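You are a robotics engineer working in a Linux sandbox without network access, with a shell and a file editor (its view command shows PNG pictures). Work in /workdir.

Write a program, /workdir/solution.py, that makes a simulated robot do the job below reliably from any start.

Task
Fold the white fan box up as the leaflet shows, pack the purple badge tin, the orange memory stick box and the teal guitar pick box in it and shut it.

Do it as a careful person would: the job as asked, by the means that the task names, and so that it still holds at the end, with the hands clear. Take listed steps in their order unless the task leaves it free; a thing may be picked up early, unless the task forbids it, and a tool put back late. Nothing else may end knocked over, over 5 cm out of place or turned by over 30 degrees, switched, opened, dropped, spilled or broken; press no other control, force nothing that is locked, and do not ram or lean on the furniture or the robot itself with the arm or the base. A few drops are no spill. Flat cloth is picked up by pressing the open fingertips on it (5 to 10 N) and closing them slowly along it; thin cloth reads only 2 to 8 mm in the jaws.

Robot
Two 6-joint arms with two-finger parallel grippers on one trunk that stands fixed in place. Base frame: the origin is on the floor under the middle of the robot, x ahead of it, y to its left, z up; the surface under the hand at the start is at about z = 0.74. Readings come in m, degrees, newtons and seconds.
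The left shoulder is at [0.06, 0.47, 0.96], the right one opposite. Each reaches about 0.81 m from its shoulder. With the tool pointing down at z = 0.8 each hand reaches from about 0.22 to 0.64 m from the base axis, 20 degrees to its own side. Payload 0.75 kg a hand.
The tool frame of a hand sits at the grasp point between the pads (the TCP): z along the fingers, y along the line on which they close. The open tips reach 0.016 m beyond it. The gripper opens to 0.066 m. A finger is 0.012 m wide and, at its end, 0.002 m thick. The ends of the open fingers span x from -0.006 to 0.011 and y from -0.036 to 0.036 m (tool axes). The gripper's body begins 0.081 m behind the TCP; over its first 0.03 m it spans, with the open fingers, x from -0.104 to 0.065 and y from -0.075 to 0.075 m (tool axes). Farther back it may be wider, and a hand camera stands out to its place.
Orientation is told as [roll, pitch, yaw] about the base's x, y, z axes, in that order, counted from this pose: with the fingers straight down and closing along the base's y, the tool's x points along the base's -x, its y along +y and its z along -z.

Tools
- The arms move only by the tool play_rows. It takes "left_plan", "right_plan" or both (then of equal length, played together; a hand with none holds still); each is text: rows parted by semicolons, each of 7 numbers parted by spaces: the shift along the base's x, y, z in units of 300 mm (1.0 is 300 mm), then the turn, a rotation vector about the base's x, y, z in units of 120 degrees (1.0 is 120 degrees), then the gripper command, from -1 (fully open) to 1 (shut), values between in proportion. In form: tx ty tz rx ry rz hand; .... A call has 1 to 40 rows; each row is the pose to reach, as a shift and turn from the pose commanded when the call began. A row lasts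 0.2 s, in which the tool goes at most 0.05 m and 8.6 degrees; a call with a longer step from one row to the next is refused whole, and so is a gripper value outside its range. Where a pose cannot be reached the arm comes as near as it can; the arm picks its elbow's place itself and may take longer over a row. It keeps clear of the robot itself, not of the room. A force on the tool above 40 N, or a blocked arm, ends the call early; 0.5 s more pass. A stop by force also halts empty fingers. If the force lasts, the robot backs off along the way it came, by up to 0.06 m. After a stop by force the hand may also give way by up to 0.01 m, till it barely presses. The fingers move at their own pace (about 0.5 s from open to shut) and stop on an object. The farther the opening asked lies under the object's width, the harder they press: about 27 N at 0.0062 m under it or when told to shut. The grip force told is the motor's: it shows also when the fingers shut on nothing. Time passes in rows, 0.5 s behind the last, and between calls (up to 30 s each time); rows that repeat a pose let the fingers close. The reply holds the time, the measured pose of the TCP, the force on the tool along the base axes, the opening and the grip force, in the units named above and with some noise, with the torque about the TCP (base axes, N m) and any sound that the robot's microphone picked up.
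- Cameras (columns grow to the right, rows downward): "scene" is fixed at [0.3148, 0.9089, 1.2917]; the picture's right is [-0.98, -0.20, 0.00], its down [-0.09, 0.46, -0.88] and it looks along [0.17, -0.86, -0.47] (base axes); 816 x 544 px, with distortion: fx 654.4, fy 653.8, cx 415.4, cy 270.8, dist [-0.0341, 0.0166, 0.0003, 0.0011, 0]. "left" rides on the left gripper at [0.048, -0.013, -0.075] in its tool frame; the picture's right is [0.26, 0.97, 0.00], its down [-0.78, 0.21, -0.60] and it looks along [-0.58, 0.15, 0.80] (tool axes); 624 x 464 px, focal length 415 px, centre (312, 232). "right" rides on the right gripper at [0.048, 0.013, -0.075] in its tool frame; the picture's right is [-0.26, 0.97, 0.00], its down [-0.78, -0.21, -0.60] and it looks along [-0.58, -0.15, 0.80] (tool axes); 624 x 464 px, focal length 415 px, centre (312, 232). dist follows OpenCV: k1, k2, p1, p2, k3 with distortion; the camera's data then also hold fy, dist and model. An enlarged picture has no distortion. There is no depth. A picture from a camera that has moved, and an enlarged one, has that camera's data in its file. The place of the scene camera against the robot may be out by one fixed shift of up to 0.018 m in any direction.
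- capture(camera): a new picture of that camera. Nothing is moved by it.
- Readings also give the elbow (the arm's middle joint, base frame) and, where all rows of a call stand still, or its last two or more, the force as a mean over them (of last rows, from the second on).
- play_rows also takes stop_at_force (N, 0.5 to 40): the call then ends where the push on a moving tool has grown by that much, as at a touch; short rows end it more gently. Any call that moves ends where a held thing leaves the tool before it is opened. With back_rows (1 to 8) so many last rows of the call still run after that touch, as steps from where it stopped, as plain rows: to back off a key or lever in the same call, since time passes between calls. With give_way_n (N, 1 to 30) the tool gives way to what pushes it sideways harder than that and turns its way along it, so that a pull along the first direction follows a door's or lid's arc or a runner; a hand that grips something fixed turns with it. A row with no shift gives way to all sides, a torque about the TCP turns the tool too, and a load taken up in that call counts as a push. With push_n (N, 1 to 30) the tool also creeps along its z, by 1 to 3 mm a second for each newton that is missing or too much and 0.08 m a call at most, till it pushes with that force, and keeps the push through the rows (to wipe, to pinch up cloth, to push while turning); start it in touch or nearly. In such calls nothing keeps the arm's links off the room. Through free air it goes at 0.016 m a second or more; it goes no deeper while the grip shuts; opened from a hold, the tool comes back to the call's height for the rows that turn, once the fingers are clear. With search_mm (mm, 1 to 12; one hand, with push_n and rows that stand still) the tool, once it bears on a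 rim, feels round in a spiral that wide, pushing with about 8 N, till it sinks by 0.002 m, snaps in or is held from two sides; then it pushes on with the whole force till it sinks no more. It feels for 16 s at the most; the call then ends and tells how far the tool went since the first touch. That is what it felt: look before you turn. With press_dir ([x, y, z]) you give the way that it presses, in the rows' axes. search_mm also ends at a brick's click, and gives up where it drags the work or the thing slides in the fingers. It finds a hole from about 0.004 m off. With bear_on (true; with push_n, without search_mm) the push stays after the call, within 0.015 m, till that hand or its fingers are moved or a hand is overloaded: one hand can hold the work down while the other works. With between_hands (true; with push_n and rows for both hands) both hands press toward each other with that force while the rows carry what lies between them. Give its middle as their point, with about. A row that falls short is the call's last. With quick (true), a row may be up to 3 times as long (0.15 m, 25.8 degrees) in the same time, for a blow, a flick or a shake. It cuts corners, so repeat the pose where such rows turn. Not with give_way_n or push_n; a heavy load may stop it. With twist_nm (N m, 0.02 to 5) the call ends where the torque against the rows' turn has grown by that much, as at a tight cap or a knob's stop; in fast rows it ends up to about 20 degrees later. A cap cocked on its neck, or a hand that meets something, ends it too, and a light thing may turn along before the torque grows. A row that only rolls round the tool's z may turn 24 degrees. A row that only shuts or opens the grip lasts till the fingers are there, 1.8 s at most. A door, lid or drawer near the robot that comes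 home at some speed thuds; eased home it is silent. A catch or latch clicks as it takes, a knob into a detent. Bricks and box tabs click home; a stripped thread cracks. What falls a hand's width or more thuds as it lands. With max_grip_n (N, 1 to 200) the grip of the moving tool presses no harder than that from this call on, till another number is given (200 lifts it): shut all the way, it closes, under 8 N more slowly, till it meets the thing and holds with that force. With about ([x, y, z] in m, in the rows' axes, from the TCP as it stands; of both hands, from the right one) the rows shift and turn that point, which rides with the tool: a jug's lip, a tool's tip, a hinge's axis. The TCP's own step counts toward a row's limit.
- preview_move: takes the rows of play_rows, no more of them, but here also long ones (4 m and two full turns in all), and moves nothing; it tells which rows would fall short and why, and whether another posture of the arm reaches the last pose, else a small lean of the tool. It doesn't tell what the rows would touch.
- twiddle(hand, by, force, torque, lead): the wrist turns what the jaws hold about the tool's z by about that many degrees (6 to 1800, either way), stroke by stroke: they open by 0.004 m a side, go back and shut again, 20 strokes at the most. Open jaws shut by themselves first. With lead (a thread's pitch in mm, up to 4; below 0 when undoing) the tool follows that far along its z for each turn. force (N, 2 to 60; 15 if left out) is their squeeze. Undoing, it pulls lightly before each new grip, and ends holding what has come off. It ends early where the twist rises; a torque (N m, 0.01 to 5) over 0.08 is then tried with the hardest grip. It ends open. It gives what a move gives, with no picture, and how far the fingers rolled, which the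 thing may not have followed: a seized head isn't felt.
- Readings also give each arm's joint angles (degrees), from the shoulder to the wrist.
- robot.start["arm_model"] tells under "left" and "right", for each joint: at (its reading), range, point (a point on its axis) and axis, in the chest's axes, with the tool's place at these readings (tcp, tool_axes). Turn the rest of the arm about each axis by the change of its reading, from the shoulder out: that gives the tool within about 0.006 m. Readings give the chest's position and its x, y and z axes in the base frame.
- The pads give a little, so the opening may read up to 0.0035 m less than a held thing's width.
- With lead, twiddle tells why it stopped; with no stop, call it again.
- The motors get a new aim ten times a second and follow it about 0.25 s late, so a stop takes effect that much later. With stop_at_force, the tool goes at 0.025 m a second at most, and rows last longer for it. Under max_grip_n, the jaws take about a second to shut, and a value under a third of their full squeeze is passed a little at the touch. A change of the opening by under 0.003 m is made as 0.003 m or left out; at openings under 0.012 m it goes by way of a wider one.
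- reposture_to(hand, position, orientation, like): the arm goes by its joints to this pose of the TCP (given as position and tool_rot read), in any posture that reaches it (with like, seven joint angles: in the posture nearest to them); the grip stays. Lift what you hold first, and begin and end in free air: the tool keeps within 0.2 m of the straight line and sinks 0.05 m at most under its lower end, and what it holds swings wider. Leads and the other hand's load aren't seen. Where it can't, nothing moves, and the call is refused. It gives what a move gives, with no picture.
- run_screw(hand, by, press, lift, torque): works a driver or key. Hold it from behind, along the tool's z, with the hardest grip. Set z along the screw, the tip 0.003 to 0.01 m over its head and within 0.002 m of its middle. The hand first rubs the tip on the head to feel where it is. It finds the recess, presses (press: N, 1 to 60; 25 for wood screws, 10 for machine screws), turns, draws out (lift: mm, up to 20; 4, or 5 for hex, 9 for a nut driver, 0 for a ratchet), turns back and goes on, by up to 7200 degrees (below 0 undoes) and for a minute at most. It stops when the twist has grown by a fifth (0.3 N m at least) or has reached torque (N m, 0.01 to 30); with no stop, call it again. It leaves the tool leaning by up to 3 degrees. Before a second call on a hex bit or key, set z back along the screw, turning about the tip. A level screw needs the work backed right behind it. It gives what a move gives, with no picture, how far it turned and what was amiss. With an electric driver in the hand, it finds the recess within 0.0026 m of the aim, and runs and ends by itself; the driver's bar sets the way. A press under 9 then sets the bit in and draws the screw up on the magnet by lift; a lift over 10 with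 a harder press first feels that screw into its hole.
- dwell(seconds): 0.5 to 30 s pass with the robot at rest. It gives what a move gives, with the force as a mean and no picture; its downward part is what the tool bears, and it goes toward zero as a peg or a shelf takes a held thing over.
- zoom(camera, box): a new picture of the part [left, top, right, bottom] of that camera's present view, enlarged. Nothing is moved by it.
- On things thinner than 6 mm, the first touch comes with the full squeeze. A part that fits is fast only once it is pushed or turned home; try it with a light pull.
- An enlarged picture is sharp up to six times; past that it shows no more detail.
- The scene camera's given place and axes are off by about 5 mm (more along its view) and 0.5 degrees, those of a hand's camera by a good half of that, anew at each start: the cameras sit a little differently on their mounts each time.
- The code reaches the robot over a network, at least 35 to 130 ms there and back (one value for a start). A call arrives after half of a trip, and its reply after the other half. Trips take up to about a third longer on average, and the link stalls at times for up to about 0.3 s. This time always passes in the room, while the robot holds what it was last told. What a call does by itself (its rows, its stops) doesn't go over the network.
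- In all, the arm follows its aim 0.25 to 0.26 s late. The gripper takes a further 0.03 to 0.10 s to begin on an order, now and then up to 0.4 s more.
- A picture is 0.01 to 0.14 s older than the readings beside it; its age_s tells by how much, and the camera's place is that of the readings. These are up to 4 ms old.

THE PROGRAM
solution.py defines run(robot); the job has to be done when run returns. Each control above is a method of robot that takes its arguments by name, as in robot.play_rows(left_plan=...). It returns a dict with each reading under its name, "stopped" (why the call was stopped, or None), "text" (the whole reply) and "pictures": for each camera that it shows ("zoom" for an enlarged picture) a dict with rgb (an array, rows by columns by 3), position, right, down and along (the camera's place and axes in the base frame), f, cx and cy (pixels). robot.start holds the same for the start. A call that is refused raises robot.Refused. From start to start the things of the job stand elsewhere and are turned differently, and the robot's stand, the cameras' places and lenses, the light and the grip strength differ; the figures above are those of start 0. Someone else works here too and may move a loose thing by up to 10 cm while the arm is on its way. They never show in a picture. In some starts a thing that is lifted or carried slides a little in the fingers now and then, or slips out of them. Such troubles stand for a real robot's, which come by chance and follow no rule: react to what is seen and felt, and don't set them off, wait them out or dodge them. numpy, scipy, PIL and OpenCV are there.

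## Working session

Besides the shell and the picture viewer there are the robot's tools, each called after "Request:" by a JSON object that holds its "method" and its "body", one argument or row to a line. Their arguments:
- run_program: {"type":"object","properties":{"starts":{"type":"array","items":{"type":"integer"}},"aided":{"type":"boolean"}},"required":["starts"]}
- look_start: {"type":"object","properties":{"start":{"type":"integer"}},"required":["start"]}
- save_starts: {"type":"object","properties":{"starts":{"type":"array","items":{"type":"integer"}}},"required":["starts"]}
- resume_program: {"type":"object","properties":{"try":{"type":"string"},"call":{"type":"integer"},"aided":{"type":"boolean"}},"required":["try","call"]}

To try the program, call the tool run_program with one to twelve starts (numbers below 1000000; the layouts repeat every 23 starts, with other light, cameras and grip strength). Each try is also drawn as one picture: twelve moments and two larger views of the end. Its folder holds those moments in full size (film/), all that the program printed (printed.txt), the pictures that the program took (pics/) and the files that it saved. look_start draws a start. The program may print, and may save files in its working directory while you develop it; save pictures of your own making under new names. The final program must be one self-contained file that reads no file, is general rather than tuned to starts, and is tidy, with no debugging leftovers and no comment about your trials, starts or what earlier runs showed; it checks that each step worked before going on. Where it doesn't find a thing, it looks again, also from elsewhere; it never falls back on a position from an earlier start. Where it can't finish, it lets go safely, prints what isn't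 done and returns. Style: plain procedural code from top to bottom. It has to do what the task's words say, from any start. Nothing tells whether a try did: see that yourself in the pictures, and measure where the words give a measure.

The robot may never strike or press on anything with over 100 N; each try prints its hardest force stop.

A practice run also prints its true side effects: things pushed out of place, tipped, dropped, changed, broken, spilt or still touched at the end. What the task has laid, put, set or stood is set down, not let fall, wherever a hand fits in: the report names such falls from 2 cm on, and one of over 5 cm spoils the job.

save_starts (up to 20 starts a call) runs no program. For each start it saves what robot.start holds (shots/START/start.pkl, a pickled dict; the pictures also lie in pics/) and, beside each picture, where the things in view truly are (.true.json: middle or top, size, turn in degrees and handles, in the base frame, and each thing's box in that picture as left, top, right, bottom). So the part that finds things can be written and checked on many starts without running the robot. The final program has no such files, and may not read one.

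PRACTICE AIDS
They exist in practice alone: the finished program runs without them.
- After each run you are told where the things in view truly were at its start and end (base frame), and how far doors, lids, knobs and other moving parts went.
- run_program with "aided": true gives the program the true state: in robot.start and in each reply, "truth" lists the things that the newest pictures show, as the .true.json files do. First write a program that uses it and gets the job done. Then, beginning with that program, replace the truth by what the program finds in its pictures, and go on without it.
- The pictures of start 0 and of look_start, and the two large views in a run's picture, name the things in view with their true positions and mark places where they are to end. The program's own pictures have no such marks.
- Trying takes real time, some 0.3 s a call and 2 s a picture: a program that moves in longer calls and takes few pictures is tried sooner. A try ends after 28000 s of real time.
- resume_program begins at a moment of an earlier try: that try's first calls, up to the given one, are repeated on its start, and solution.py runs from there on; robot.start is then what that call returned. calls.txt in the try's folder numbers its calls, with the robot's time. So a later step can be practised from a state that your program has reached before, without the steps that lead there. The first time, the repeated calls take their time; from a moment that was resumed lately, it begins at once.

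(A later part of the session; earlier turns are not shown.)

View /tmp/sheet.png

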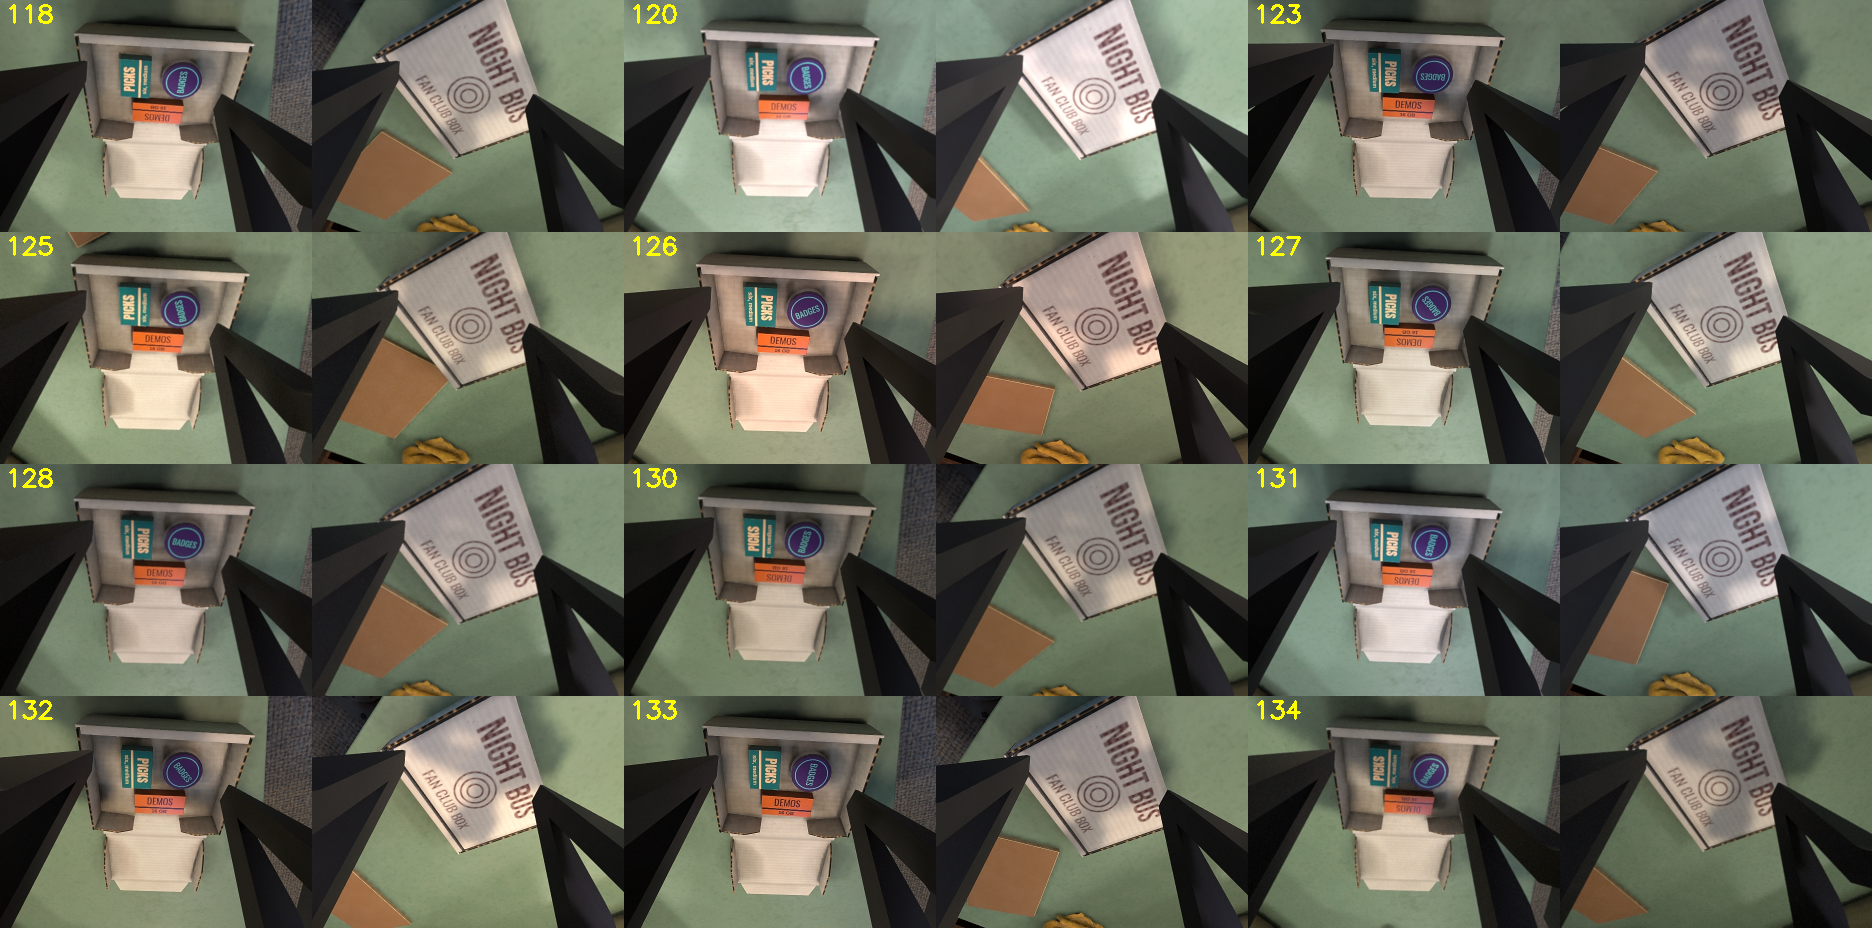

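Request:
{"method": "run_program", "body": {
  "starts": [135,137,138,139,140,142,145,147,175,182,236,259]
}}

```text
start 135: the program ran to its end; ended at 1593 s after 879 calls; force stops 11, the hardest at 47 N; side effects: none; picture: runs/138_start135/film.png
truly, at the start (base frame, m): white fan box middle [0.386, 0.081, 0.741], turned 6.0 degrees; purple badge tin middle [0.352, -0.321, 0.758], turned 16.0 degrees; white fan box inside top [0.385, 0.083, 0.743], turned 6.0 degrees; orange memory stick box middle [0.367, -0.242, 0.757], turned -3.0 degrees; teal guitar pick box middle [0.347, -0.165, 0.757], turned 13.0 degrees; brown goods board middle [0.357, -0.243, 0.744], turned 4.0 degrees; white fan box front wall middle [0.396, -0.01, 0.741], turned to -0.0 degrees (shut 90.0, open 0.0); white fan box left side middle [0.277, 0.068, 0.741], turned to 0.0 degrees (shut 90.0, open 0.0); white fan box left front ear middle [0.288, -0.025, 0.741], turned to -0.0 degrees (shut 90.0, open 0.0); white fan box wall top middle [0.399, -0.036, 0.741], turned to -0.0 degrees (shut 90.0, open 0.0); white fan box inner wall middle [0.402, -0.061, 0.741], turned to 0.0 degrees (shut 90.0, open 0.0); white fan box back wall middle [0.375, 0.172, 0.741], turned to -0.0 degrees (shut 90.0, open 0.0); white fan box left back ear middle [0.267, 0.159, 0.741], turned to 0.0 degrees (shut 90.0, open 0.0); white fan box right side middle [0.494, 0.093, 0.741], turned to 0.0 degrees (shut 90.0, open 0.0); white fan box right front ear middle [0.505, -0.001, 0.741], turned to -0.0 degrees (shut 90.0, open 0.0); white fan box right back ear middle [0.484, 0.184, 0.741], turned to 0.0 degrees (shut 90.0, open 0.0)
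truly, at the end (base frame, m): white fan box middle [0.386, 0.18, 0.741], turned -19.0 degrees; white fan box inside top [0.386, 0.182, 0.743], turned -19.0 degrees; white fan box left lid wing middle [0.311, 0.211, 0.769], turned to 95.2 degrees (shut 90.0, open 0.0); white fan box left side middle [0.304, 0.209, 0.764], turned to 89.2 degrees (shut 90.0, open 0.0); white fan box back wall middle [0.409, 0.247, 0.764], turned to 87.2 degrees (shut 90.0, open 0.0); white fan box lid middle [0.388, 0.187, 0.786], turned to 93.1 degrees (shut 90.0, open 0.0); white fan box left front ear middle [0.309, 0.137, 0.764], turned to 89.6 degrees (shut 90.0, open 0.0); white fan box wall top middle [0.364, 0.118, 0.787], turned to 87.8 degrees (shut 90.0, open 0.0); white fan box lid flap middle [0.367, 0.125, 0.768], turned to 84.9 degrees (shut 90.0, open 0.0); white fan box inner wall middle [0.365, 0.121, 0.765], turned to 92.7 degrees (shut 90.0, open 0.0); white fan box front wall middle [0.363, 0.115, 0.764], turned to 89.4 degrees (shut 90.0, open 0.0); white fan box right lid wing middle [0.464, 0.158, 0.769], turned to 92.5 degrees (shut 90.0, open 0.0); white fan box right side middle [0.468, 0.152, 0.764], turned to 89.2 degrees (shut 90.0, open 0.0); brown goods board middle [0.357, -0.243, 0.744], turned 4.0 degrees
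truly, parts that move: white fan box front wall turns from 90 (shut) to 0 (open) degrees: -0 at the start, -0.2 to 90.7 on the way, 89.4 at the end; white fan box left side turns from 90 (shut) to 0 (open) degrees: 0 at the start, 0 to 151.2 on the way, 89.2 at the end; white fan box left front ear turns from 90 (shut) to 0 (open) degrees: -0 at the start, -35.1 to 154.7 on the way, 89.6 at the end; white fan box wall top turns from 90 (shut) to 0 (open) degrees: -0 at the start, -0 to 88.6 on the way, 87.8 at the end; white fan box inner wall turns from 90 (shut) to 0 (open) degrees: 0 at the start, 0 to 123.6 on the way, 92.7 at the end; white fan box back wall turns from 90 (shut) to 0 (open) degrees: -0 at the start, -2.6 to 90.6 on the way, 87.2 at the end; white fan box left back ear turns from 90 (shut) to 0 (open) degrees: 0 at the start, -35.5 to 153.1 on the way, 89.4 at the end; white fan box right side turns from 90 (shut) to 0 (open) degrees: 0 at the start, 0 to 151.3 on the way, 89.2 at the end
The box is folded, packed and shut.

start 137: the program ran to its end; ended at 1314 s after 738 calls; force stops 3, the hardest at 43 N; side effects: none; picture: runs/138_start137/film.png
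truly, at the start (base frame, m): white fan box middle [0.347, 0.109, 0.741], turned -84.0 degrees; purple badge tin middle [0.35, -0.123, 0.758], turned -177.0 degrees; white fan box inside top [0.348, 0.109, 0.743], turned -84.0 degrees; orange memory stick box middle [0.319, -0.197, 0.757], turned 164.0 degrees; teal guitar pick box middle [0.322, -0.277, 0.757], turned -180.0 degrees; white fan box front wall middle [0.255, 0.099, 0.741], turned to -0.0 degrees (shut 90.0, open 0.0); white fan box right side middle [0.359, 0.001, 0.741], turned to 0.0 degrees (shut 90.0, open 0.0); white fan box back wall middle [0.438, 0.119, 0.741], turned to -0.0 degrees (shut 90.0, open 0.0); white fan box wall top middle [0.23, 0.096, 0.741], turned to -0.0 degrees (shut 90.0, open 0.0); white fan box right front ear middle [0.265, -0.01, 0.741], turned to -0.0 degrees (shut 90.0, open 0.0); white fan box left side middle [0.334, 0.218, 0.741], turned to 0.0 degrees (shut 90.0, open 0.0); white fan box inner wall middle [0.204, 0.093, 0.741], turned to -0.0 degrees (shut 90.0, open 0.0); white fan box right back ear middle [0.449, 0.011, 0.741], turned to 0.0 degrees (shut 90.0, open 0.0); white fan box left front ear middle [0.241, 0.207, 0.741], turned to -0.0 degrees (shut 90.0, open 0.0); white fan box left back ear middle [0.425, 0.228, 0.741], turned to 0.0 degrees (shut 90.0, open 0.0); white fan box lid middle [0.524, 0.129, 0.741], turned to -0.0 degrees (shut 90.0, open 0.0)
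truly, at the end (base frame, m): white fan box middle [0.376, 0.179, 0.741], turned -20.0 degrees; white fan box inside top [0.377, 0.181, 0.743], turned -20.0 degrees; white fan box left lid wing middle [0.301, 0.21, 0.769], turned to 94.0 degrees (shut 90.0, open 0.0); white fan box left side middle [0.294, 0.208, 0.764], turned to 89.2 degrees (shut 90.0, open 0.0); white fan box back wall middle [0.4, 0.245, 0.764], turned to 87.2 degrees (shut 90.0, open 0.0); white fan box lid middle [0.378, 0.186, 0.786], turned to 93.1 degrees (shut 90.0, open 0.0); white fan box right back ear middle [0.456, 0.221, 0.764], turned to 89.3 degrees (shut 90.0, open 0.0); white fan box left front ear middle [0.299, 0.137, 0.764], turned to 89.6 degrees (shut 90.0, open 0.0); white fan box wall top middle [0.354, 0.117, 0.787], turned to 87.7 degrees (shut 90.0, open 0.0); white fan box lid flap middle [0.356, 0.124, 0.768], turned to 85.6 degrees (shut 90.0, open 0.0); white fan box inner wall middle [0.355, 0.12, 0.765], turned to 92.2 degrees (shut 90.0, open 0.0); white fan box front wall middle [0.353, 0.114, 0.764], turned to 89.4 degrees (shut 90.0, open 0.0); white fan box right lid wing middle [0.454, 0.156, 0.769], turned to 91.3 degrees (shut 90.0, open 0.0); white fan box right side middle [0.458, 0.15, 0.764], turned to 89.2 degrees (shut 90.0, open 0.0)
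truly, parts that move: white fan box front wall turns from 90 (shut) to 0 (open) degrees: -0 at the start, -0.2 to 90.7 on the way, 89.4 at the end; white fan box right side turns from 90 (shut) to 0 (open) degrees: 0 at the start, 0 to 150.2 on the way, 89.2 at the end; white fan box back wall turns from 90 (shut) to 0 (open) degrees: -0 at the start, -0.7 to 90.6 on the way, 87.2 at the end; white fan box wall top turns from 90 (shut) to 0 (open) degrees: -0 at the start, -0 to 89.4 on the way, 87.7 at the end; white fan box right front ear turns from 90 (shut) to 0 (open) degrees: -0 at the start, -31.5 to 158.4 on the way, 89.6 at the end; white fan box left side turns from 90 (shut) to 0 (open) degrees: 0 at the start, 0 to 149.2 on the way, 89.2 at the end; white fan box inner wall turns from 90 (shut) to 0 (open) degrees: -0 at the start, -0 to 122.9 on the way, 92.2 at the end; white fan box right back ear turns from 90 (shut) to 0 (open) degrees: 0 at the start, -31.8 to 155.8 on the way, 89.3 at the end
The box is folded, packed and shut.

start 138: the program ran to its end; ended at 1176 s after 673 calls; force stops 1, the hardest at 40 N; side effects: none; picture: runs/138_start138/film.png
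truly, at the start (base frame, m): white fan box middle [0.458, 0.238, 0.741], turned -75.0 degrees; purple badge tin middle [0.434, -0.022, 0.758], turned -180.0 degrees; white fan box inside top [0.46, 0.238, 0.743], turned -75.0 degrees; orange memory stick box middle [0.399, -0.094, 0.757], turned 161.0 degrees; teal guitar pick box middle [0.397, -0.173, 0.757], turned 177.0 degrees; white fan box front wall middle [0.37, 0.214, 0.741], turned to -0.0 degrees (shut 90.0, open 0.0); white fan box wall top middle [0.345, 0.208, 0.741], turned to -0.0 degrees (shut 90.0, open 0.0); white fan box inner wall middle [0.32, 0.201, 0.741], turned to 0.0 degrees (shut 90.0, open 0.0); brown goods board middle [0.409, -0.096, 0.744], turned 168.0 degrees; white fan box left front ear middle [0.339, 0.319, 0.741], turned to -0.0 degrees (shut 90.0, open 0.0); white fan box right front ear middle [0.395, 0.108, 0.741], turned to -0.0 degrees (shut 90.0, open 0.0); white fan box left side middle [0.431, 0.343, 0.741], turned to 0.0 degrees (shut 90.0, open 0.0); white fan box right side middle [0.486, 0.132, 0.741], turned to 0.0 degrees (shut 90.0, open 0.0); white fan box back wall middle [0.547, 0.261, 0.741], turned to -0.0 degrees (shut 90.0, open 0.0); white fan box left back ear middle [0.519, 0.366, 0.741], turned to 0.0 degrees (shut 90.0, open 0.0); white fan box right back ear middle [0.574, 0.156, 0.741], turned to 0.0 degrees (shut 90.0, open 0.0)
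truly, at the end (base frame, m): white fan box middle [0.384, 0.184, 0.741], turned -18.0 degrees; white fan box inside top [0.385, 0.186, 0.743], turned -18.0 degrees; white fan box left back ear middle [0.347, 0.266, 0.764], turned to 89.3 degrees (shut 90.0, open 0.0); white fan box left lid wing middle [0.309, 0.214, 0.769], turned to 93.3 degrees (shut 90.0, open 0.0); white fan box left side middle [0.302, 0.211, 0.764], turned to 89.2 degrees (shut 90.0, open 0.0); white fan box lid middle [0.386, 0.191, 0.786], turned to 93.0 degrees (shut 90.0, open 0.0); white fan box back wall middle [0.406, 0.251, 0.764], turned to 87.2 degrees (shut 90.0, open 0.0); white fan box left front ear middle [0.308, 0.14, 0.764], turned to 89.6 degrees (shut 90.0, open 0.0); white fan box wall top middle [0.363, 0.121, 0.787], turned to 87.7 degrees (shut 90.0, open 0.0); white fan box lid flap middle [0.366, 0.129, 0.768], turned to 85.6 degrees (shut 90.0, open 0.0); white fan box inner wall middle [0.364, 0.125, 0.765], turned to 92.2 degrees (shut 90.0, open 0.0); white fan box front wall middle [0.362, 0.118, 0.764], turned to 89.4 degrees (shut 90.0, open 0.0); white fan box right lid wing middle [0.463, 0.162, 0.769], turned to 89.9 degrees (shut 90.0, open 0.0); white fan box right side middle [0.466, 0.157, 0.764], turned to 89.2 degrees (shut 90.0, open 0.0)
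truly, parts that move: white fan box front wall turns from 90 (shut) to 0 (open) degrees: -0 at the start, -0.1 to 90.8 on the way, 89.4 at the end; white fan box wall top turns from 90 (shut) to 0 (open) degrees: -0 at the start, -0 to 89.2 on the way, 87.7 at the end; white fan box inner wall turns from 90 (shut) to 0 (open) degrees: 0 at the start, 0 to 120.9 on the way, 92.2 at the end; white fan box left front ear turns from 90 (shut) to 0 (open) degrees: -0 at the start, -29.6 to 154.9 on the way, 89.6 at the end; white fan box right front ear turns from 90 (shut) to 0 (open) degrees: -0 at the start, -31.1 to 157.3 on the way, 89.6 at the end; white fan box left side turns from 90 (shut) to 0 (open) degrees: 0 at the start, 0 to 149.8 on the way, 89.2 at the end; white fan box right side turns from 90 (shut) to 0 (open) degrees: 0 at the start, 0 to 149.3 on the way, 89.2 at the end; white fan box back wall turns from 90 (shut) to 0 (open) degrees: -0 at the start, -0.9 to 90.6 on the way, 87.2 at the end
The box is folded, packed and shut.

start 139: the program ran to its end; ended at 1307 s after 706 calls; force stops 1, the hardest at 43 N; side effects: none; picture: runs/138_start139/film.png
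truly, at the start (base frame, m): white fan box middle [0.438, 0.235, 0.741], turned -79.0 degrees; purple badge tin middle [0.374, -0.086, 0.758], turned -118.0 degrees; white fan box inside top [0.439, 0.236, 0.743], turned -79.0 degrees; orange memory stick box middle [0.422, -0.151, 0.757], turned -137.0 degrees; teal guitar pick box middle [0.491, -0.189, 0.757], turned -121.0 degrees; brown goods board middle [0.428, -0.143, 0.744], turned -130.0 degrees; white fan box right front ear middle [0.365, 0.11, 0.741], turned to -0.0 degrees (shut 90.0, open 0.0); white fan box inner wall middle [0.297, 0.208, 0.741], turned to 0.0 degrees (shut 90.0, open 0.0); white fan box wall top middle [0.322, 0.213, 0.741], turned to -0.0 degrees (shut 90.0, open 0.0); white fan box front wall middle [0.347, 0.218, 0.741], turned to -0.0 degrees (shut 90.0, open 0.0); white fan box right side middle [0.458, 0.128, 0.741], turned to 0.0 degrees (shut 90.0, open 0.0); yellow kids t-shirt middle [0.683, -0.235, 0.772], its own corners (two of the hem, then the upper outer ends) [[0.604, -0.24, 0.741], [0.676, -0.231, 0.741], [0.732, -0.334, 0.741], [0.628, -0.159, 0.741]], the middle of its top edge [0.767, -0.258, 0.745], 20% lying open; white fan box left front ear middle [0.325, 0.325, 0.741], turned to -0.0 degrees (shut 90.0, open 0.0); white fan box left side middle [0.417, 0.342, 0.741], turned to 0.0 degrees (shut 90.0, open 0.0); white fan box right back ear middle [0.547, 0.145, 0.741], turned to 0.0 degrees (shut 90.0, open 0.0); white fan box back wall middle [0.528, 0.252, 0.741], turned to -0.0 degrees (shut 90.0, open 0.0)
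truly, at the end (base frame, m): white fan box middle [0.385, 0.183, 0.741], turned -19.0 degrees; white fan box inside top [0.385, 0.185, 0.743], turned -19.0 degrees; white fan box left lid wing middle [0.309, 0.214, 0.769], turned to 92.2 degrees (shut 90.0, open 0.0); white fan box left side middle [0.303, 0.211, 0.764], turned to 89.2 degrees (shut 90.0, open 0.0); white fan box lid middle [0.387, 0.19, 0.786], turned to 93.0 degrees (shut 90.0, open 0.0); white fan box back wall middle [0.408, 0.25, 0.764], turned to 87.2 degrees (shut 90.0, open 0.0); white fan box right back ear middle [0.464, 0.226, 0.764], turned to 89.3 degrees (shut 90.0, open 0.0); white fan box left front ear middle [0.308, 0.14, 0.764], turned to 89.6 degrees (shut 90.0, open 0.0); white fan box wall top middle [0.364, 0.121, 0.787], turned to 87.9 degrees (shut 90.0, open 0.0); white fan box lid flap middle [0.366, 0.128, 0.768], turned to 85.0 degrees (shut 90.0, open 0.0); white fan box inner wall middle [0.365, 0.124, 0.765], turned to 92.7 degrees (shut 90.0, open 0.0); white fan box front wall middle [0.362, 0.118, 0.764], turned to 89.4 degrees (shut 90.0, open 0.0); white fan box right lid wing middle [0.464, 0.161, 0.769], turned to 91.4 degrees (shut 90.0, open 0.0); white fan box right side middle [0.467, 0.155, 0.764], turned to 89.2 degrees (shut 90.0, open 0.0)
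truly, parts that move: white fan box right front ear turns from 90 (shut) to 0 (open) degrees: -0 at the start, -36.3 to 157.1 on the way, 89.6 at the end; white fan box inner wall turns from 90 (shut) to 0 (open) degrees: 0 at the start, 0 to 119.2 on the way, 92.7 at the end; white fan box wall top turns from 90 (shut) to 0 (open) degrees: -0 at the start, -0 to 89.2 on the way, 87.9 at the end; white fan box front wall turns from 90 (shut) to 0 (open) degrees: -0 at the start, -0.1 to 91 on the way, 89.4 at the end; white fan box right side turns from 90 (shut) to 0 (open) degrees: 0 at the start, 0 to 151.5 on the way, 89.2 at the end; white fan box left front ear turns from 90 (shut) to 0 (open) degrees: -0 at the start, -28.3 to 156.5 on the way, 89.6 at the end; white fan box left side turns from 90 (shut) to 0 (open) degrees: 0 at the start, 0 to 149.3 on the way, 89.2 at the end; white fan box right back ear turns from 90 (shut) to 0 (open) degrees: 0 at the start, -36.6 to 155.6 on the way, 89.3 at the end
The box is folded, packed and shut.

start 140: the program ran to its end; ended at 1295 s after 740 calls; force stops 5, the hardest at 47 N; side effects: none; picture: runs/138_start140/film.png
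truly, at the start (base frame, m): white fan box middle [0.523, 0.173, 0.741], turned 3.0 degrees; purple badge tin middle [0.491, -0.126, 0.758], turned 162.0 degrees; white fan box inside top [0.523, 0.175, 0.743], turned 3.0 degrees; orange memory stick box middle [0.435, -0.183, 0.757], turned 143.0 degrees; teal guitar pick box middle [0.409, -0.258, 0.757], turned 159.0 degrees; white fan box left side middle [0.414, 0.168, 0.741], turned to 0.0 degrees (shut 90.0, open 0.0); white fan box left front ear middle [0.42, 0.074, 0.741], turned to -0.0 degrees (shut 90.0, open 0.0); brown goods board middle [0.443, -0.188, 0.744], turned 150.0 degrees; white fan box left back ear middle [0.41, 0.259, 0.741], turned to 0.0 degrees (shut 90.0, open 0.0); white fan box front wall middle [0.528, 0.082, 0.741], turned to -0.0 degrees (shut 90.0, open 0.0); white fan box wall top middle [0.53, 0.056, 0.741], turned to -0.0 degrees (shut 90.0, open 0.0); white fan box inner wall middle [0.531, 0.031, 0.741], turned to 0.0 degrees (shut 90.0, open 0.0); white fan box back wall middle [0.518, 0.265, 0.741], turned to -0.0 degrees (shut 90.0, open 0.0); white fan box left lid wing middle [0.415, 0.349, 0.741], turned to 0.0 degrees (shut 90.0, open 0.0); white fan box lid middle [0.514, 0.351, 0.741], turned to 0.0 degrees (shut 90.0, open 0.0); white fan box right side middle [0.632, 0.179, 0.741], turned to 0.0 degrees (shut 90.0, open 0.0)
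truly, at the end (base frame, m): white fan box middle [0.388, 0.187, 0.741], turned -18.0 degrees; white fan box inside top [0.388, 0.189, 0.743], turned -18.0 degrees; white fan box left back ear middle [0.35, 0.269, 0.764], turned to 89.3 degrees (shut 90.0, open 0.0); white fan box left lid wing middle [0.312, 0.217, 0.769], turned to 93.9 degrees (shut 90.0, open 0.0); white fan box left side middle [0.305, 0.214, 0.764], turned to 89.2 degrees (shut 90.0, open 0.0); white fan box lid middle [0.39, 0.194, 0.786], turned to 93.2 degrees (shut 90.0, open 0.0); white fan box back wall middle [0.41, 0.254, 0.764], turned to 87.2 degrees (shut 90.0, open 0.0); white fan box wall top middle [0.367, 0.125, 0.787], turned to 88.4 degrees (shut 90.0, open 0.0); white fan box lid flap middle [0.37, 0.132, 0.767], turned to 85.1 degrees (shut 90.0, open 0.0); white fan box inner wall middle [0.368, 0.128, 0.765], turned to 91.9 degrees (shut 90.0, open 0.0); white fan box front wall middle [0.366, 0.121, 0.764], turned to 89.4 degrees (shut 90.0, open 0.0); white fan box right lid wing middle [0.466, 0.166, 0.769], turned to 92.5 degrees (shut 90.0, open 0.0); white fan box right side middle [0.47, 0.16, 0.764], turned to 89.2 degrees (shut 90.0, open 0.0)
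truly, parts that move: white fan box left side turns from 90 (shut) to 0 (open) degrees: 0 at the start, 0 to 150.2 on the way, 89.2 at the end; white fan box left front ear turns from 90 (shut) to 0 (open) degrees: -0 at the start, -30.9 to 153.9 on the way, 89.6 at the end; white fan box left back ear turns from 90 (shut) to 0 (open) degrees: 0 at the start, -31.2 to 155 on the way, 89.3 at the end; white fan box front wall turns from 90 (shut) to 0 (open) degrees: -0 at the start, -0.1 to 92.1 on the way, 89.4 at the end; white fan box wall top turns from 90 (shut) to 0 (open) degrees: -0 at the start, -0 to 89.6 on the way, 88.4 at the end; white fan box inner wall turns from 90 (shut) to 0 (open) degrees: 0 at the start, 0 to 120.1 on the way, 91.9 at the end; white fan box back wall turns from 90 (shut) to 0 (open) degrees: -0 at the start, -1.1 to 90.6 on the way, 87.2 at the end; white fan box left lid wing turns from 90 (shut) to 0 (open) degrees: 0 at the start, 0 to 167.7 on the way, 93.9 at the end
The box is folded, packed and shut.

start 142: the program ran to its end; ended at 1253 s after 724 calls; force stops 1, the hardest at 40 N; side effects: none; picture: runs/138_start142/film.png
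truly, at the start (base frame, m): white fan box middle [0.446, 0.179, 0.741], turned -59.0 degrees; purple badge tin middle [0.446, -0.276, 0.758], turned 47.0 degrees; white fan box inside top [0.447, 0.18, 0.743], turned -59.0 degrees; orange memory stick box middle [0.418, -0.201, 0.757], turned 28.0 degrees; teal guitar pick box middle [0.36, -0.146, 0.757], turned 44.0 degrees; brown goods board middle [0.41, -0.207, 0.744], turned 35.0 degrees; white fan box wall top middle [0.344, 0.119, 0.741], turned to -0.0 degrees (shut 90.0, open 0.0); white fan box inner wall middle [0.323, 0.106, 0.741], turned to 0.0 degrees (shut 90.0, open 0.0); white fan box front wall middle [0.367, 0.132, 0.741], turned to -0.0 degrees (shut 90.0, open 0.0); white fan box right front ear middle [0.42, 0.037, 0.741], turned to -0.0 degrees (shut 90.0, open 0.0); yellow kids t-shirt middle [0.683, -0.286, 0.772], its own corners (two of the hem, then the upper outer ends) [[0.604, -0.29, 0.741], [0.676, -0.282, 0.741], [0.732, -0.384, 0.741], [0.628, -0.209, 0.741]], the middle of its top edge [0.767, -0.308, 0.745], 20% lying open; white fan box left front ear middle [0.309, 0.225, 0.741], turned to -0.0 degrees (shut 90.0, open 0.0); white fan box right side middle [0.501, 0.085, 0.741], turned to 0.0 degrees (shut 90.0, open 0.0); white fan box left side middle [0.39, 0.273, 0.741], turned to 0.0 degrees (shut 90.0, open 0.0); white fan box back wall middle [0.525, 0.226, 0.741], turned to -0.0 degrees (shut 90.0, open 0.0); white fan box right back ear middle [0.58, 0.132, 0.741], turned to 0.0 degrees (shut 90.0, open 0.0)
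truly, at the end (base frame, m): white fan box middle [0.389, 0.177, 0.741], turned -18.0 degrees; white fan box inside top [0.389, 0.179, 0.743], turned -18.0 degrees; white fan box left back ear middle [0.351, 0.259, 0.764], turned to 89.3 degrees (shut 90.0, open 0.0); white fan box left lid wing middle [0.313, 0.207, 0.769], turned to 92.5 degrees (shut 90.0, open 0.0); white fan box left side middle [0.306, 0.204, 0.764], turned to 89.2 degrees (shut 90.0, open 0.0); white fan box back wall middle [0.411, 0.244, 0.764], turned to 87.2 degrees (shut 90.0, open 0.0); white fan box lid middle [0.391, 0.184, 0.786], turned to 92.9 degrees (shut 90.0, open 0.0); white fan box wall top middle [0.368, 0.115, 0.787], turned to 87.1 degrees (shut 90.0, open 0.0); white fan box lid flap middle [0.371, 0.122, 0.768], turned to 86.3 degrees (shut 90.0, open 0.0); white fan box inner wall middle [0.369, 0.118, 0.765], turned to 92.3 degrees (shut 90.0, open 0.0); white fan box front wall middle [0.367, 0.111, 0.764], turned to 89.4 degrees (shut 90.0, open 0.0); white fan box right lid wing middle [0.467, 0.156, 0.769], turned to 92.9 degrees (shut 90.0, open 0.0); white fan box right side middle [0.471, 0.15, 0.764], turned to 89.2 degrees (shut 90.0, open 0.0)
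truly, parts that move: white fan box wall top turns from 90 (shut) to 0 (open) degrees: -0 at the start, -0 to 88.9 on the way, 87.1 at the end; white fan box inner wall turns from 90 (shut) to 0 (open) degrees: 0 at the start, -0.1 to 120.3 on the way, 92.3 at the end; white fan box front wall turns from 90 (shut) to 0 (open) degrees: -0 at the start, -0.1 to 90.9 on the way, 89.4 at the end; white fan box right front ear turns from 90 (shut) to 0 (open) degrees: -0 at the start, -27.8 to 157.3 on the way, 89.6 at the end; white fan box left front ear turns from 90 (shut) to 0 (open) degrees: -0 at the start, -32.4 to 155.6 on the way, 89.6 at the end; white fan box right side turns from 90 (shut) to 0 (open) degrees: 0 at the start, 0 to 149.2 on the way, 89.2 at the end; white fan box left side turns from 90 (shut) to 0 (open) degrees: 0 at the start, 0 to 150.5 on the way, 89.2 at the end; white fan box back wall turns from 90 (shut) to 0 (open) degrees: -0 at the start, -0.4 to 90.6 on the way, 87.2 at the end
The box is folded, packed and shut.

start 145: the program ran to its end; ended at 1375 s after 739 calls; force stops 2, the hardest at 40 N; side effects: none; picture: runs/138_start145/film.png
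truly, at the start (base frame, m): white fan box middle [0.492, 0.216, 0.741], turned 8.0 degrees; purple badge tin middle [0.543, -0.205, 0.758], turned 97.0 degrees; white fan box inside top [0.492, 0.218, 0.743], turned 8.0 degrees; orange memory stick box middle [0.467, -0.178, 0.757], turned 78.0 degrees; teal guitar pick box middle [0.388, -0.186, 0.757], turned 94.0 degrees; brown goods board middle [0.467, -0.188, 0.744], turned 85.0 degrees; white fan box left side middle [0.384, 0.2, 0.741], turned to 0.0 degrees (shut 90.0, open 0.0); white fan box left front ear middle [0.398, 0.107, 0.741], turned to -0.0 degrees (shut 90.0, open 0.0); white fan box left back ear middle [0.371, 0.291, 0.741], turned to 0.0 degrees (shut 90.0, open 0.0); white fan box front wall middle [0.505, 0.125, 0.741], turned to -0.0 degrees (shut 90.0, open 0.0); white fan box left lid wing middle [0.368, 0.381, 0.741], turned to 0.0 degrees (shut 90.0, open 0.0); white fan box back wall middle [0.479, 0.307, 0.741], turned to -0.0 degrees (shut 90.0, open 0.0); white fan box wall top middle [0.509, 0.1, 0.741], turned to -0.0 degrees (shut 90.0, open 0.0); white fan box inner wall middle [0.513, 0.074, 0.741], turned to 0.0 degrees (shut 90.0, open 0.0); white fan box lid middle [0.466, 0.393, 0.741], turned to 0.0 degrees (shut 90.0, open 0.0); white fan box right side middle [0.6, 0.232, 0.741], turned to 0.0 degrees (shut 90.0, open 0.0)
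truly, at the end (base frame, m): white fan box middle [0.394, 0.178, 0.741], turned -17.0 degrees; white fan box inside top [0.394, 0.18, 0.743], turned -17.0 degrees; white fan box left back ear middle [0.355, 0.26, 0.764], turned to 89.3 degrees (shut 90.0, open 0.0); white fan box left lid wing middle [0.317, 0.207, 0.769], turned to 90.5 degrees (shut 90.0, open 0.0); white fan box left side middle [0.311, 0.204, 0.764], turned to 89.2 degrees (shut 90.0, open 0.0); white fan box back wall middle [0.415, 0.245, 0.764], turned to 87.2 degrees (shut 90.0, open 0.0); white fan box lid middle [0.396, 0.185, 0.786], turned to 93.0 degrees (shut 90.0, open 0.0); white fan box right back ear middle [0.472, 0.223, 0.764], turned to 89.3 degrees (shut 90.0, open 0.0); white fan box wall top middle [0.374, 0.115, 0.787], turned to 87.2 degrees (shut 90.0, open 0.0); white fan box lid flap middle [0.376, 0.123, 0.768], turned to 86.3 degrees (shut 90.0, open 0.0); white fan box inner wall middle [0.375, 0.119, 0.765], turned to 92.1 degrees (shut 90.0, open 0.0); white fan box front wall middle [0.373, 0.112, 0.764], turned to 89.4 degrees (shut 90.0, open 0.0); white fan box right lid wing middle [0.473, 0.158, 0.769], turned to 91.8 degrees (shut 90.0, open 0.0); white fan box right side middle [0.477, 0.152, 0.764], turned to 89.2 degrees (shut 90.0, open 0.0)
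truly, parts that move: white fan box left side turns from 90 (shut) to 0 (open) degrees: 0 at the start, 0 to 149.5 on the way, 89.2 at the end; white fan box left front ear turns from 90 (shut) to 0 (open) degrees: -0 at the start, -28.5 to 154.6 on the way, 89.6 at the end; white fan box left back ear turns from 90 (shut) to 0 (open) degrees: 0 at the start, -28.7 to 154.5 on the way, 89.3 at the end; white fan box front wall turns from 90 (shut) to 0 (open) degrees: -0 at the start, -0.1 to 91.1 on the way, 89.4 at the end; white fan box left lid wing turns from 90 (shut) to 0 (open) degrees: 0 at the start, 0 to 167.5 on the way, 90.5 at the end; white fan box back wall turns from 90 (shut) to 0 (open) degrees: -0 at the start, -1.2 to 90.6 on the way, 87.2 at the end; white fan box wall top turns from 90 (shut) to 0 (open) degrees: -0 at the start, -0 to 89.4 on the way, 87.2 at the end; white fan box inner wall turns from 90 (shut) to 0 (open) degrees: 0 at the start, 0 to 119 on the way, 92.1 at the end
The box is folded, packed and shut.

start 147: the program ran to its end; ended at 1315 s after 746 calls; force stops 1, the hardest at 46 N; side effects: none; picture: runs/138_start147/film.png
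truly, at the start (base frame, m): white fan box middle [0.512, 0.195, 0.741], turned 0.0 degrees; purple badge tin middle [0.342, -0.202, 0.758], turned -13.0 degrees; white fan box inside top [0.512, 0.196, 0.743], turned 0.0 degrees; orange memory stick box middle [0.394, -0.14, 0.757], turned -32.0 degrees; teal guitar pick box middle [0.413, -0.063, 0.757], turned -16.0 degrees; white fan box left side middle [0.403, 0.194, 0.741], turned to 0.0 degrees (shut 90.0, open 0.0); white fan box left back ear middle [0.402, 0.285, 0.741], turned to 0.0 degrees (shut 90.0, open 0.0); white fan box left front ear middle [0.404, 0.1, 0.741], turned to -0.0 degrees (shut 90.0, open 0.0); white fan box back wall middle [0.511, 0.287, 0.741], turned to -0.0 degrees (shut 90.0, open 0.0); white fan box front wall middle [0.513, 0.103, 0.741], turned to -0.0 degrees (shut 90.0, open 0.0); white fan box wall top middle [0.513, 0.077, 0.741], turned to -0.0 degrees (shut 90.0, open 0.0); white fan box left lid wing middle [0.412, 0.375, 0.741], turned to 0.0 degrees (shut 90.0, open 0.0); white fan box inner wall middle [0.513, 0.052, 0.741], turned to 0.0 degrees (shut 90.0, open 0.0); white fan box lid middle [0.511, 0.373, 0.741], turned to 0.0 degrees (shut 90.0, open 0.0); brown goods board middle [0.384, -0.135, 0.744], turned -25.0 degrees; white fan box right side middle [0.621, 0.196, 0.741], turned to 0.0 degrees (shut 90.0, open 0.0)
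truly, at the end (base frame, m): white fan box middle [0.387, 0.187, 0.741], turned -19.0 degrees; white fan box inside top [0.387, 0.188, 0.743], turned -19.0 degrees; white fan box left lid wing middle [0.311, 0.217, 0.769], turned to 91.4 degrees (shut 90.0, open 0.0); white fan box left side middle [0.304, 0.214, 0.764], turned to 89.2 degrees (shut 90.0, open 0.0); white fan box lid middle [0.389, 0.193, 0.786], turned to 93.1 degrees (shut 90.0, open 0.0); white fan box back wall middle [0.409, 0.253, 0.764], turned to 87.2 degrees (shut 90.0, open 0.0); white fan box left front ear middle [0.31, 0.143, 0.764], turned to 89.6 degrees (shut 90.0, open 0.0); white fan box wall top middle [0.366, 0.124, 0.787], turned to 89.1 degrees (shut 90.0, open 0.0); white fan box lid flap middle [0.368, 0.131, 0.768], turned to 85.4 degrees (shut 90.0, open 0.0); white fan box inner wall middle [0.367, 0.127, 0.764], turned to 91.1 degrees (shut 90.0, open 0.0); white fan box front wall middle [0.365, 0.121, 0.764], turned to 89.4 degrees (shut 90.0, open 0.0); white fan box right lid wing middle [0.465, 0.165, 0.769], turned to 91.7 degrees (shut 90.0, open 0.0); white fan box right side middle [0.469, 0.159, 0.764], turned to 89.2 degrees (shut 90.0, open 0.0)
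truly, parts that move: white fan box left side turns from 90 (shut) to 0 (open) degrees: 0 at the start, 0 to 147.7 on the way, 89.2 at the end; white fan box left back ear turns from 90 (shut) to 0 (open) degrees: 0 at the start, -24.1 to 155.3 on the way, 89.3 at the end; white fan box left front ear turns from 90 (shut) to 0 (open) degrees: -0 at the start, -23.8 to 156.1 on the way, 89.6 at the end; white fan box back wall turns from 90 (shut) to 0 (open) degrees: -0 at the start, -0.6 to 90.6 on the way, 87.2 at the end; white fan box front wall turns from 90 (shut) to 0 (open) degrees: -0 at the start, -0.1 to 91 on the way, 89.4 at the end; white fan box wall top turns from 90 (shut) to 0 (open) degrees: -0 at the start, -0 to 90.3 on the way, 89.1 at the end; white fan box left lid wing turns from 90 (shut) to 0 (open) degrees: 0 at the start, 0 to 166 on the way, 91.4 at the end; white fan box inner wall turns from 90 (shut) to 0 (open) degrees: 0 at the start, 0 to 113.2 on the way, 91.1 at the end
The box is folded, packed and shut.

start 175: the program ran to its end; ended at 1334 s after 710 calls; force stops 1, the hardest at 49 N; side effects: none; picture: runs/138_start175/film.png
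truly, at the start (base frame, m): white fan box middle [0.319, 0.133, 0.741], turned -73.0 degrees; purple badge tin middle [0.589, -0.166, 0.758], turned 64.0 degrees; white fan box inside top [0.32, 0.134, 0.743], turned -73.0 degrees; orange memory stick box middle [0.539, -0.102, 0.757], turned 45.0 degrees; teal guitar pick box middle [0.468, -0.066, 0.757], turned 61.0 degrees; brown goods board middle [0.533, -0.11, 0.744], turned 52.0 degrees; white fan box right side middle [0.35, 0.029, 0.741], turned to 0.0 degrees (shut 90.0, open 0.0); white fan box right front ear middle [0.26, 0.002, 0.741], turned to -0.0 degrees (shut 90.0, open 0.0); white fan box front wall middle [0.231, 0.107, 0.741], turned to -0.0 degrees (shut 90.0, open 0.0); white fan box wall top middle [0.206, 0.099, 0.741], turned to -0.0 degrees (shut 90.0, open 0.0); white fan box inner wall middle [0.182, 0.092, 0.741], turned to -0.0 degrees (shut 90.0, open 0.0); white fan box right back ear middle [0.438, 0.055, 0.741], turned to 0.0 degrees (shut 90.0, open 0.0); white fan box left front ear middle [0.197, 0.21, 0.741], turned to -0.0 degrees (shut 90.0, open 0.0); white fan box left side middle [0.287, 0.238, 0.741], turned to 0.0 degrees (shut 90.0, open 0.0); white fan box back wall middle [0.407, 0.16, 0.741], turned to -0.0 degrees (shut 90.0, open 0.0); white fan box left back ear middle [0.375, 0.264, 0.741], turned to 0.0 degrees (shut 90.0, open 0.0)
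truly, at the end (base frame, m): white fan box middle [0.365, 0.166, 0.741], turned -22.0 degrees; white fan box inside top [0.365, 0.168, 0.743], turned -22.0 degrees; white fan box left lid wing middle [0.291, 0.2, 0.77], turned to 94.0 degrees (shut 90.0, open 0.0); white fan box back wall middle [0.39, 0.231, 0.764], turned to 87.2 degrees (shut 90.0, open 0.0); white fan box left side middle [0.284, 0.198, 0.764], turned to 89.1 degrees (shut 90.0, open 0.0); white fan box lid middle [0.367, 0.173, 0.786], turned to 92.8 degrees (shut 90.0, open 0.0); white fan box wall top middle [0.34, 0.105, 0.787], turned to 87.3 degrees (shut 90.0, open 0.0); white fan box lid flap middle [0.343, 0.112, 0.768], turned to 86.3 degrees (shut 90.0, open 0.0); white fan box inner wall middle [0.342, 0.108, 0.765], turned to 92.1 degrees (shut 90.0, open 0.0); white fan box right lid wing middle [0.442, 0.14, 0.77], turned to 90.5 degrees (shut 90.0, open 0.0); white fan box front wall middle [0.339, 0.102, 0.764], turned to 89.4 degrees (shut 90.0, open 0.0); white fan box right side middle [0.445, 0.134, 0.764], turned to 89.1 degrees (shut 90.0, open 0.0); white fan box right front ear middle [0.394, 0.083, 0.764], turned to 89.6 degrees (shut 90.0, open 0.0)
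truly, parts that move: white fan box right side turns from 90 (shut) to 0 (open) degrees: 0 at the start, 0 to 150 on the way, 89.1 at the end; white fan box right front ear turns from 90 (shut) to 0 (open) degrees: -0 at the start, -31.2 to 160.8 on the way, 89.6 at the end; white fan box front wall turns from 90 (shut) to 0 (open) degrees: -0 at the start, -0.1 to 91.3 on the way, 89.4 at the end; white fan box wall top turns from 90 (shut) to 0 (open) degrees: -0 at the start, -0 to 89.3 on the way, 87.3 at the end; white fan box inner wall turns from 90 (shut) to 0 (open) degrees: -0 at the start, -0 to 120.6 on the way, 92.1 at the end; white fan box right back ear turns from 90 (shut) to 0 (open) degrees: 0 at the start, -31.6 to 156.9 on the way, 89.3 at the end; white fan box left front ear turns from 90 (shut) to 0 (open) degrees: -0 at the start, -29.3 to 154.7 on the way, 89.6 at the end; white fan box left side turns from 90 (shut) to 0 (open) degrees: 0 at the start, 0 to 149.7 on the way, 89.1 at the end
The box is folded, packed and shut.

start 182: the program ran to its end; ended at 1371 s after 724 calls; force stops 1, the hardest at 40 N; side effects: none; picture: runs/138_start182/film.png
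truly, at the start (base frame, m): white fan box middle [0.343, 0.154, 0.741], turned -34.0 degrees; purple badge tin middle [0.622, -0.128, 0.758], turned 74.0 degrees; white fan box inside top [0.344, 0.155, 0.743], turned -34.0 degrees; orange memory stick box middle [0.562, -0.074, 0.757], turned 55.0 degrees; teal guitar pick box middle [0.486, -0.051, 0.757], turned 71.0 degrees; white fan box right front ear middle [0.382, 0.015, 0.741], turned to -0.0 degrees (shut 90.0, open 0.0); white fan box inner wall middle [0.264, 0.035, 0.741], turned to -0.0 degrees (shut 90.0, open 0.0); white fan box wall top middle [0.278, 0.056, 0.741], turned to -0.0 degrees (shut 90.0, open 0.0); white fan box back wall middle [0.394, 0.23, 0.741], turned to -0.0 degrees (shut 90.0, open 0.0); white fan box front wall middle [0.292, 0.078, 0.741], turned to -0.0 degrees (shut 90.0, open 0.0); white fan box left back ear middle [0.303, 0.29, 0.741], turned to 0.0 degrees (shut 90.0, open 0.0); white fan box left side middle [0.252, 0.214, 0.741], turned to 0.0 degrees (shut 90.0, open 0.0); white fan box right back ear middle [0.484, 0.17, 0.741], turned to 0.0 degrees (shut 90.0, open 0.0); white fan box lid middle [0.442, 0.303, 0.741], turned to -0.0 degrees (shut 90.0, open 0.0); white fan box right side middle [0.434, 0.094, 0.741], turned to 0.0 degrees (shut 90.0, open 0.0); brown goods board middle [0.557, -0.083, 0.744], turned 62.0 degrees
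truly, at the end (base frame, m): white fan box middle [0.373, 0.176, 0.741], turned -21.0 degrees; white fan box inside top [0.374, 0.177, 0.743], turned -21.0 degrees; white fan box left lid wing middle [0.299, 0.209, 0.769], turned to 92.7 degrees (shut 90.0, open 0.0); white fan box left side middle [0.292, 0.207, 0.764], turned to 89.3 degrees (shut 90.0, open 0.0); white fan box back wall middle [0.398, 0.241, 0.764], turned to 87.2 degrees (shut 90.0, open 0.0); white fan box lid middle [0.376, 0.182, 0.786], turned to 93.0 degrees (shut 90.0, open 0.0); white fan box wall top middle [0.35, 0.114, 0.787], turned to 87.2 degrees (shut 90.0, open 0.0); white fan box lid flap middle [0.352, 0.122, 0.768], turned to 86.2 degrees (shut 90.0, open 0.0); white fan box inner wall middle [0.351, 0.117, 0.765], turned to 92.2 degrees (shut 90.0, open 0.0); white fan box front wall middle [0.348, 0.111, 0.764], turned to 89.4 degrees (shut 90.0, open 0.0); white fan box right lid wing middle [0.45, 0.151, 0.769], turned to 93.7 degrees (shut 90.0, open 0.0); white fan box right side middle [0.454, 0.144, 0.764], turned to 89.2 degrees (shut 90.0, open 0.0); white fan box right front ear middle [0.404, 0.093, 0.764], turned to 89.6 degrees (shut 90.0, open 0.0)
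truly, parts that move: white fan box right front ear turns from 90 (shut) to 0 (open) degrees: -0 at the start, -35.2 to 159.1 on the way, 89.6 at the end; white fan box inner wall turns from 90 (shut) to 0 (open) degrees: -0 at the start, -0 to 120 on the way, 92.2 at the end; white fan box wall top turns from 90 (shut) to 0 (open) degrees: -0 at the start, -0 to 89.3 on the way, 87.2 at the end; white fan box back wall turns from 90 (shut) to 0 (open) degrees: -0 at the start, -0.8 to 90.6 on the way, 87.2 at the end; white fan box front wall turns from 90 (shut) to 0 (open) degrees: -0 at the start, -0.1 to 91 on the way, 89.4 at the end; white fan box left back ear turns from 90 (shut) to 0 (open) degrees: 0 at the start, -37 to 155.8 on the way, 89.3 at the end; white fan box left side turns from 90 (shut) to 0 (open) degrees: 0 at the start, 0 to 151.6 on the way, 89.3 at the end; white fan box right back ear turns from 90 (shut) to 0 (open) degrees: 0 at the start, -35.6 to 155.4 on the way, 89.3 at the end
The box is folded, packed and shut.

start 236: the program ran to its end; ended at 1495 s after 808 calls; force stops 0; side effects: none; picture: runs/138_start236/film.png
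truly, at the start (base frame, m): white fan box middle [0.448, 0.164, 0.741], turned -35.0 degrees; purple badge tin middle [0.392, -0.211, 0.758], turned -60.0 degrees; white fan box inside top [0.449, 0.166, 0.743], turned -35.0 degrees; orange memory stick box middle [0.472, -0.206, 0.757], turned -79.0 degrees; teal guitar pick box middle [0.542, -0.168, 0.757], turned -63.0 degrees; white fan box left front ear middle [0.304, 0.149, 0.741], turned to -0.0 degrees (shut 90.0, open 0.0); white fan box wall top middle [0.381, 0.068, 0.741], turned to -0.0 degrees (shut 90.0, open 0.0); white fan box front wall middle [0.395, 0.089, 0.741], turned to -0.0 degrees (shut 90.0, open 0.0); white fan box inner wall middle [0.366, 0.047, 0.741], turned to 0.0 degrees (shut 90.0, open 0.0); white fan box left side middle [0.358, 0.227, 0.741], turned to 0.0 degrees (shut 90.0, open 0.0); brown goods board middle [0.469, -0.197, 0.744], turned -72.0 degrees; white fan box right front ear middle [0.484, 0.025, 0.741], turned to -0.0 degrees (shut 90.0, open 0.0); white fan box left back ear middle [0.41, 0.301, 0.741], turned to 0.0 degrees (shut 90.0, open 0.0); white fan box right side middle [0.537, 0.102, 0.741], turned to 0.0 degrees (shut 90.0, open 0.0); white fan box back wall middle [0.5, 0.24, 0.741], turned to -0.0 degrees (shut 90.0, open 0.0); white fan box right back ear middle [0.589, 0.177, 0.741], turned to 0.0 degrees (shut 90.0, open 0.0)
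truly, at the end (base frame, m): white fan box middle [0.381, 0.18, 0.741], turned -17.0 degrees; white fan box inside top [0.381, 0.181, 0.743], turned -17.0 degrees; white fan box left back ear middle [0.342, 0.261, 0.764], turned to 89.3 degrees (shut 90.0, open 0.0); white fan box left lid wing middle [0.303, 0.209, 0.769], turned to 89.1 degrees (shut 90.0, open 0.0); white fan box left side middle [0.298, 0.206, 0.764], turned to 89.3 degrees (shut 90.0, open 0.0); white fan box back wall middle [0.402, 0.247, 0.764], turned to 87.2 degrees (shut 90.0, open 0.0); white fan box lid middle [0.383, 0.187, 0.786], turned to 93.2 degrees (shut 90.0, open 0.0); white fan box wall top middle [0.361, 0.117, 0.787], turned to 88.5 degrees (shut 90.0, open 0.0); white fan box left front ear middle [0.305, 0.134, 0.764], turned to 89.6 degrees (shut 90.0, open 0.0); white fan box lid flap middle [0.363, 0.124, 0.768], turned to 84.9 degrees (shut 90.0, open 0.0); white fan box inner wall middle [0.362, 0.12, 0.765], turned to 92.1 degrees (shut 90.0, open 0.0); white fan box front wall middle [0.36, 0.114, 0.764], turned to 89.4 degrees (shut 90.0, open 0.0); white fan box right lid wing middle [0.46, 0.16, 0.769], turned to 90.0 degrees (shut 90.0, open 0.0); white fan box right side middle [0.463, 0.154, 0.764], turned to 89.2 degrees (shut 90.0, open 0.0)
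truly, parts that move: white fan box left front ear turns from 90 (shut) to 0 (open) degrees: -0 at the start, -27.3 to 158.2 on the way, 89.6 at the end; white fan box wall top turns from 90 (shut) to 0 (open) degrees: -0 at the start, -0 to 89.5 on the way, 88.5 at the end; white fan box front wall turns from 90 (shut) to 0 (open) degrees: -0 at the start, -0.1 to 90.7 on the way, 89.4 at the end; white fan box inner wall turns from 90 (shut) to 0 (open) degrees: 0 at the start, 0 to 118.9 on the way, 92.1 at the end; white fan box left side turns from 90 (shut) to 0 (open) degrees: 0 at the start, 0 to 148.8 on the way, 89.3 at the end; white fan box right front ear turns from 90 (shut) to 0 (open) degrees: -0 at the start, -28.5 to 158.7 on the way, 89.6 at the end; white fan box left back ear turns from 90 (shut) to 0 (open) degrees: 0 at the start, -27.5 to 156.1 on the way, 89.3 at the end; white fan box right side turns from 90 (shut) to 0 (open) degrees: 0 at the start, 0 to 149.4 on the way, 89.2 at the end
The box is folded, packed and shut.

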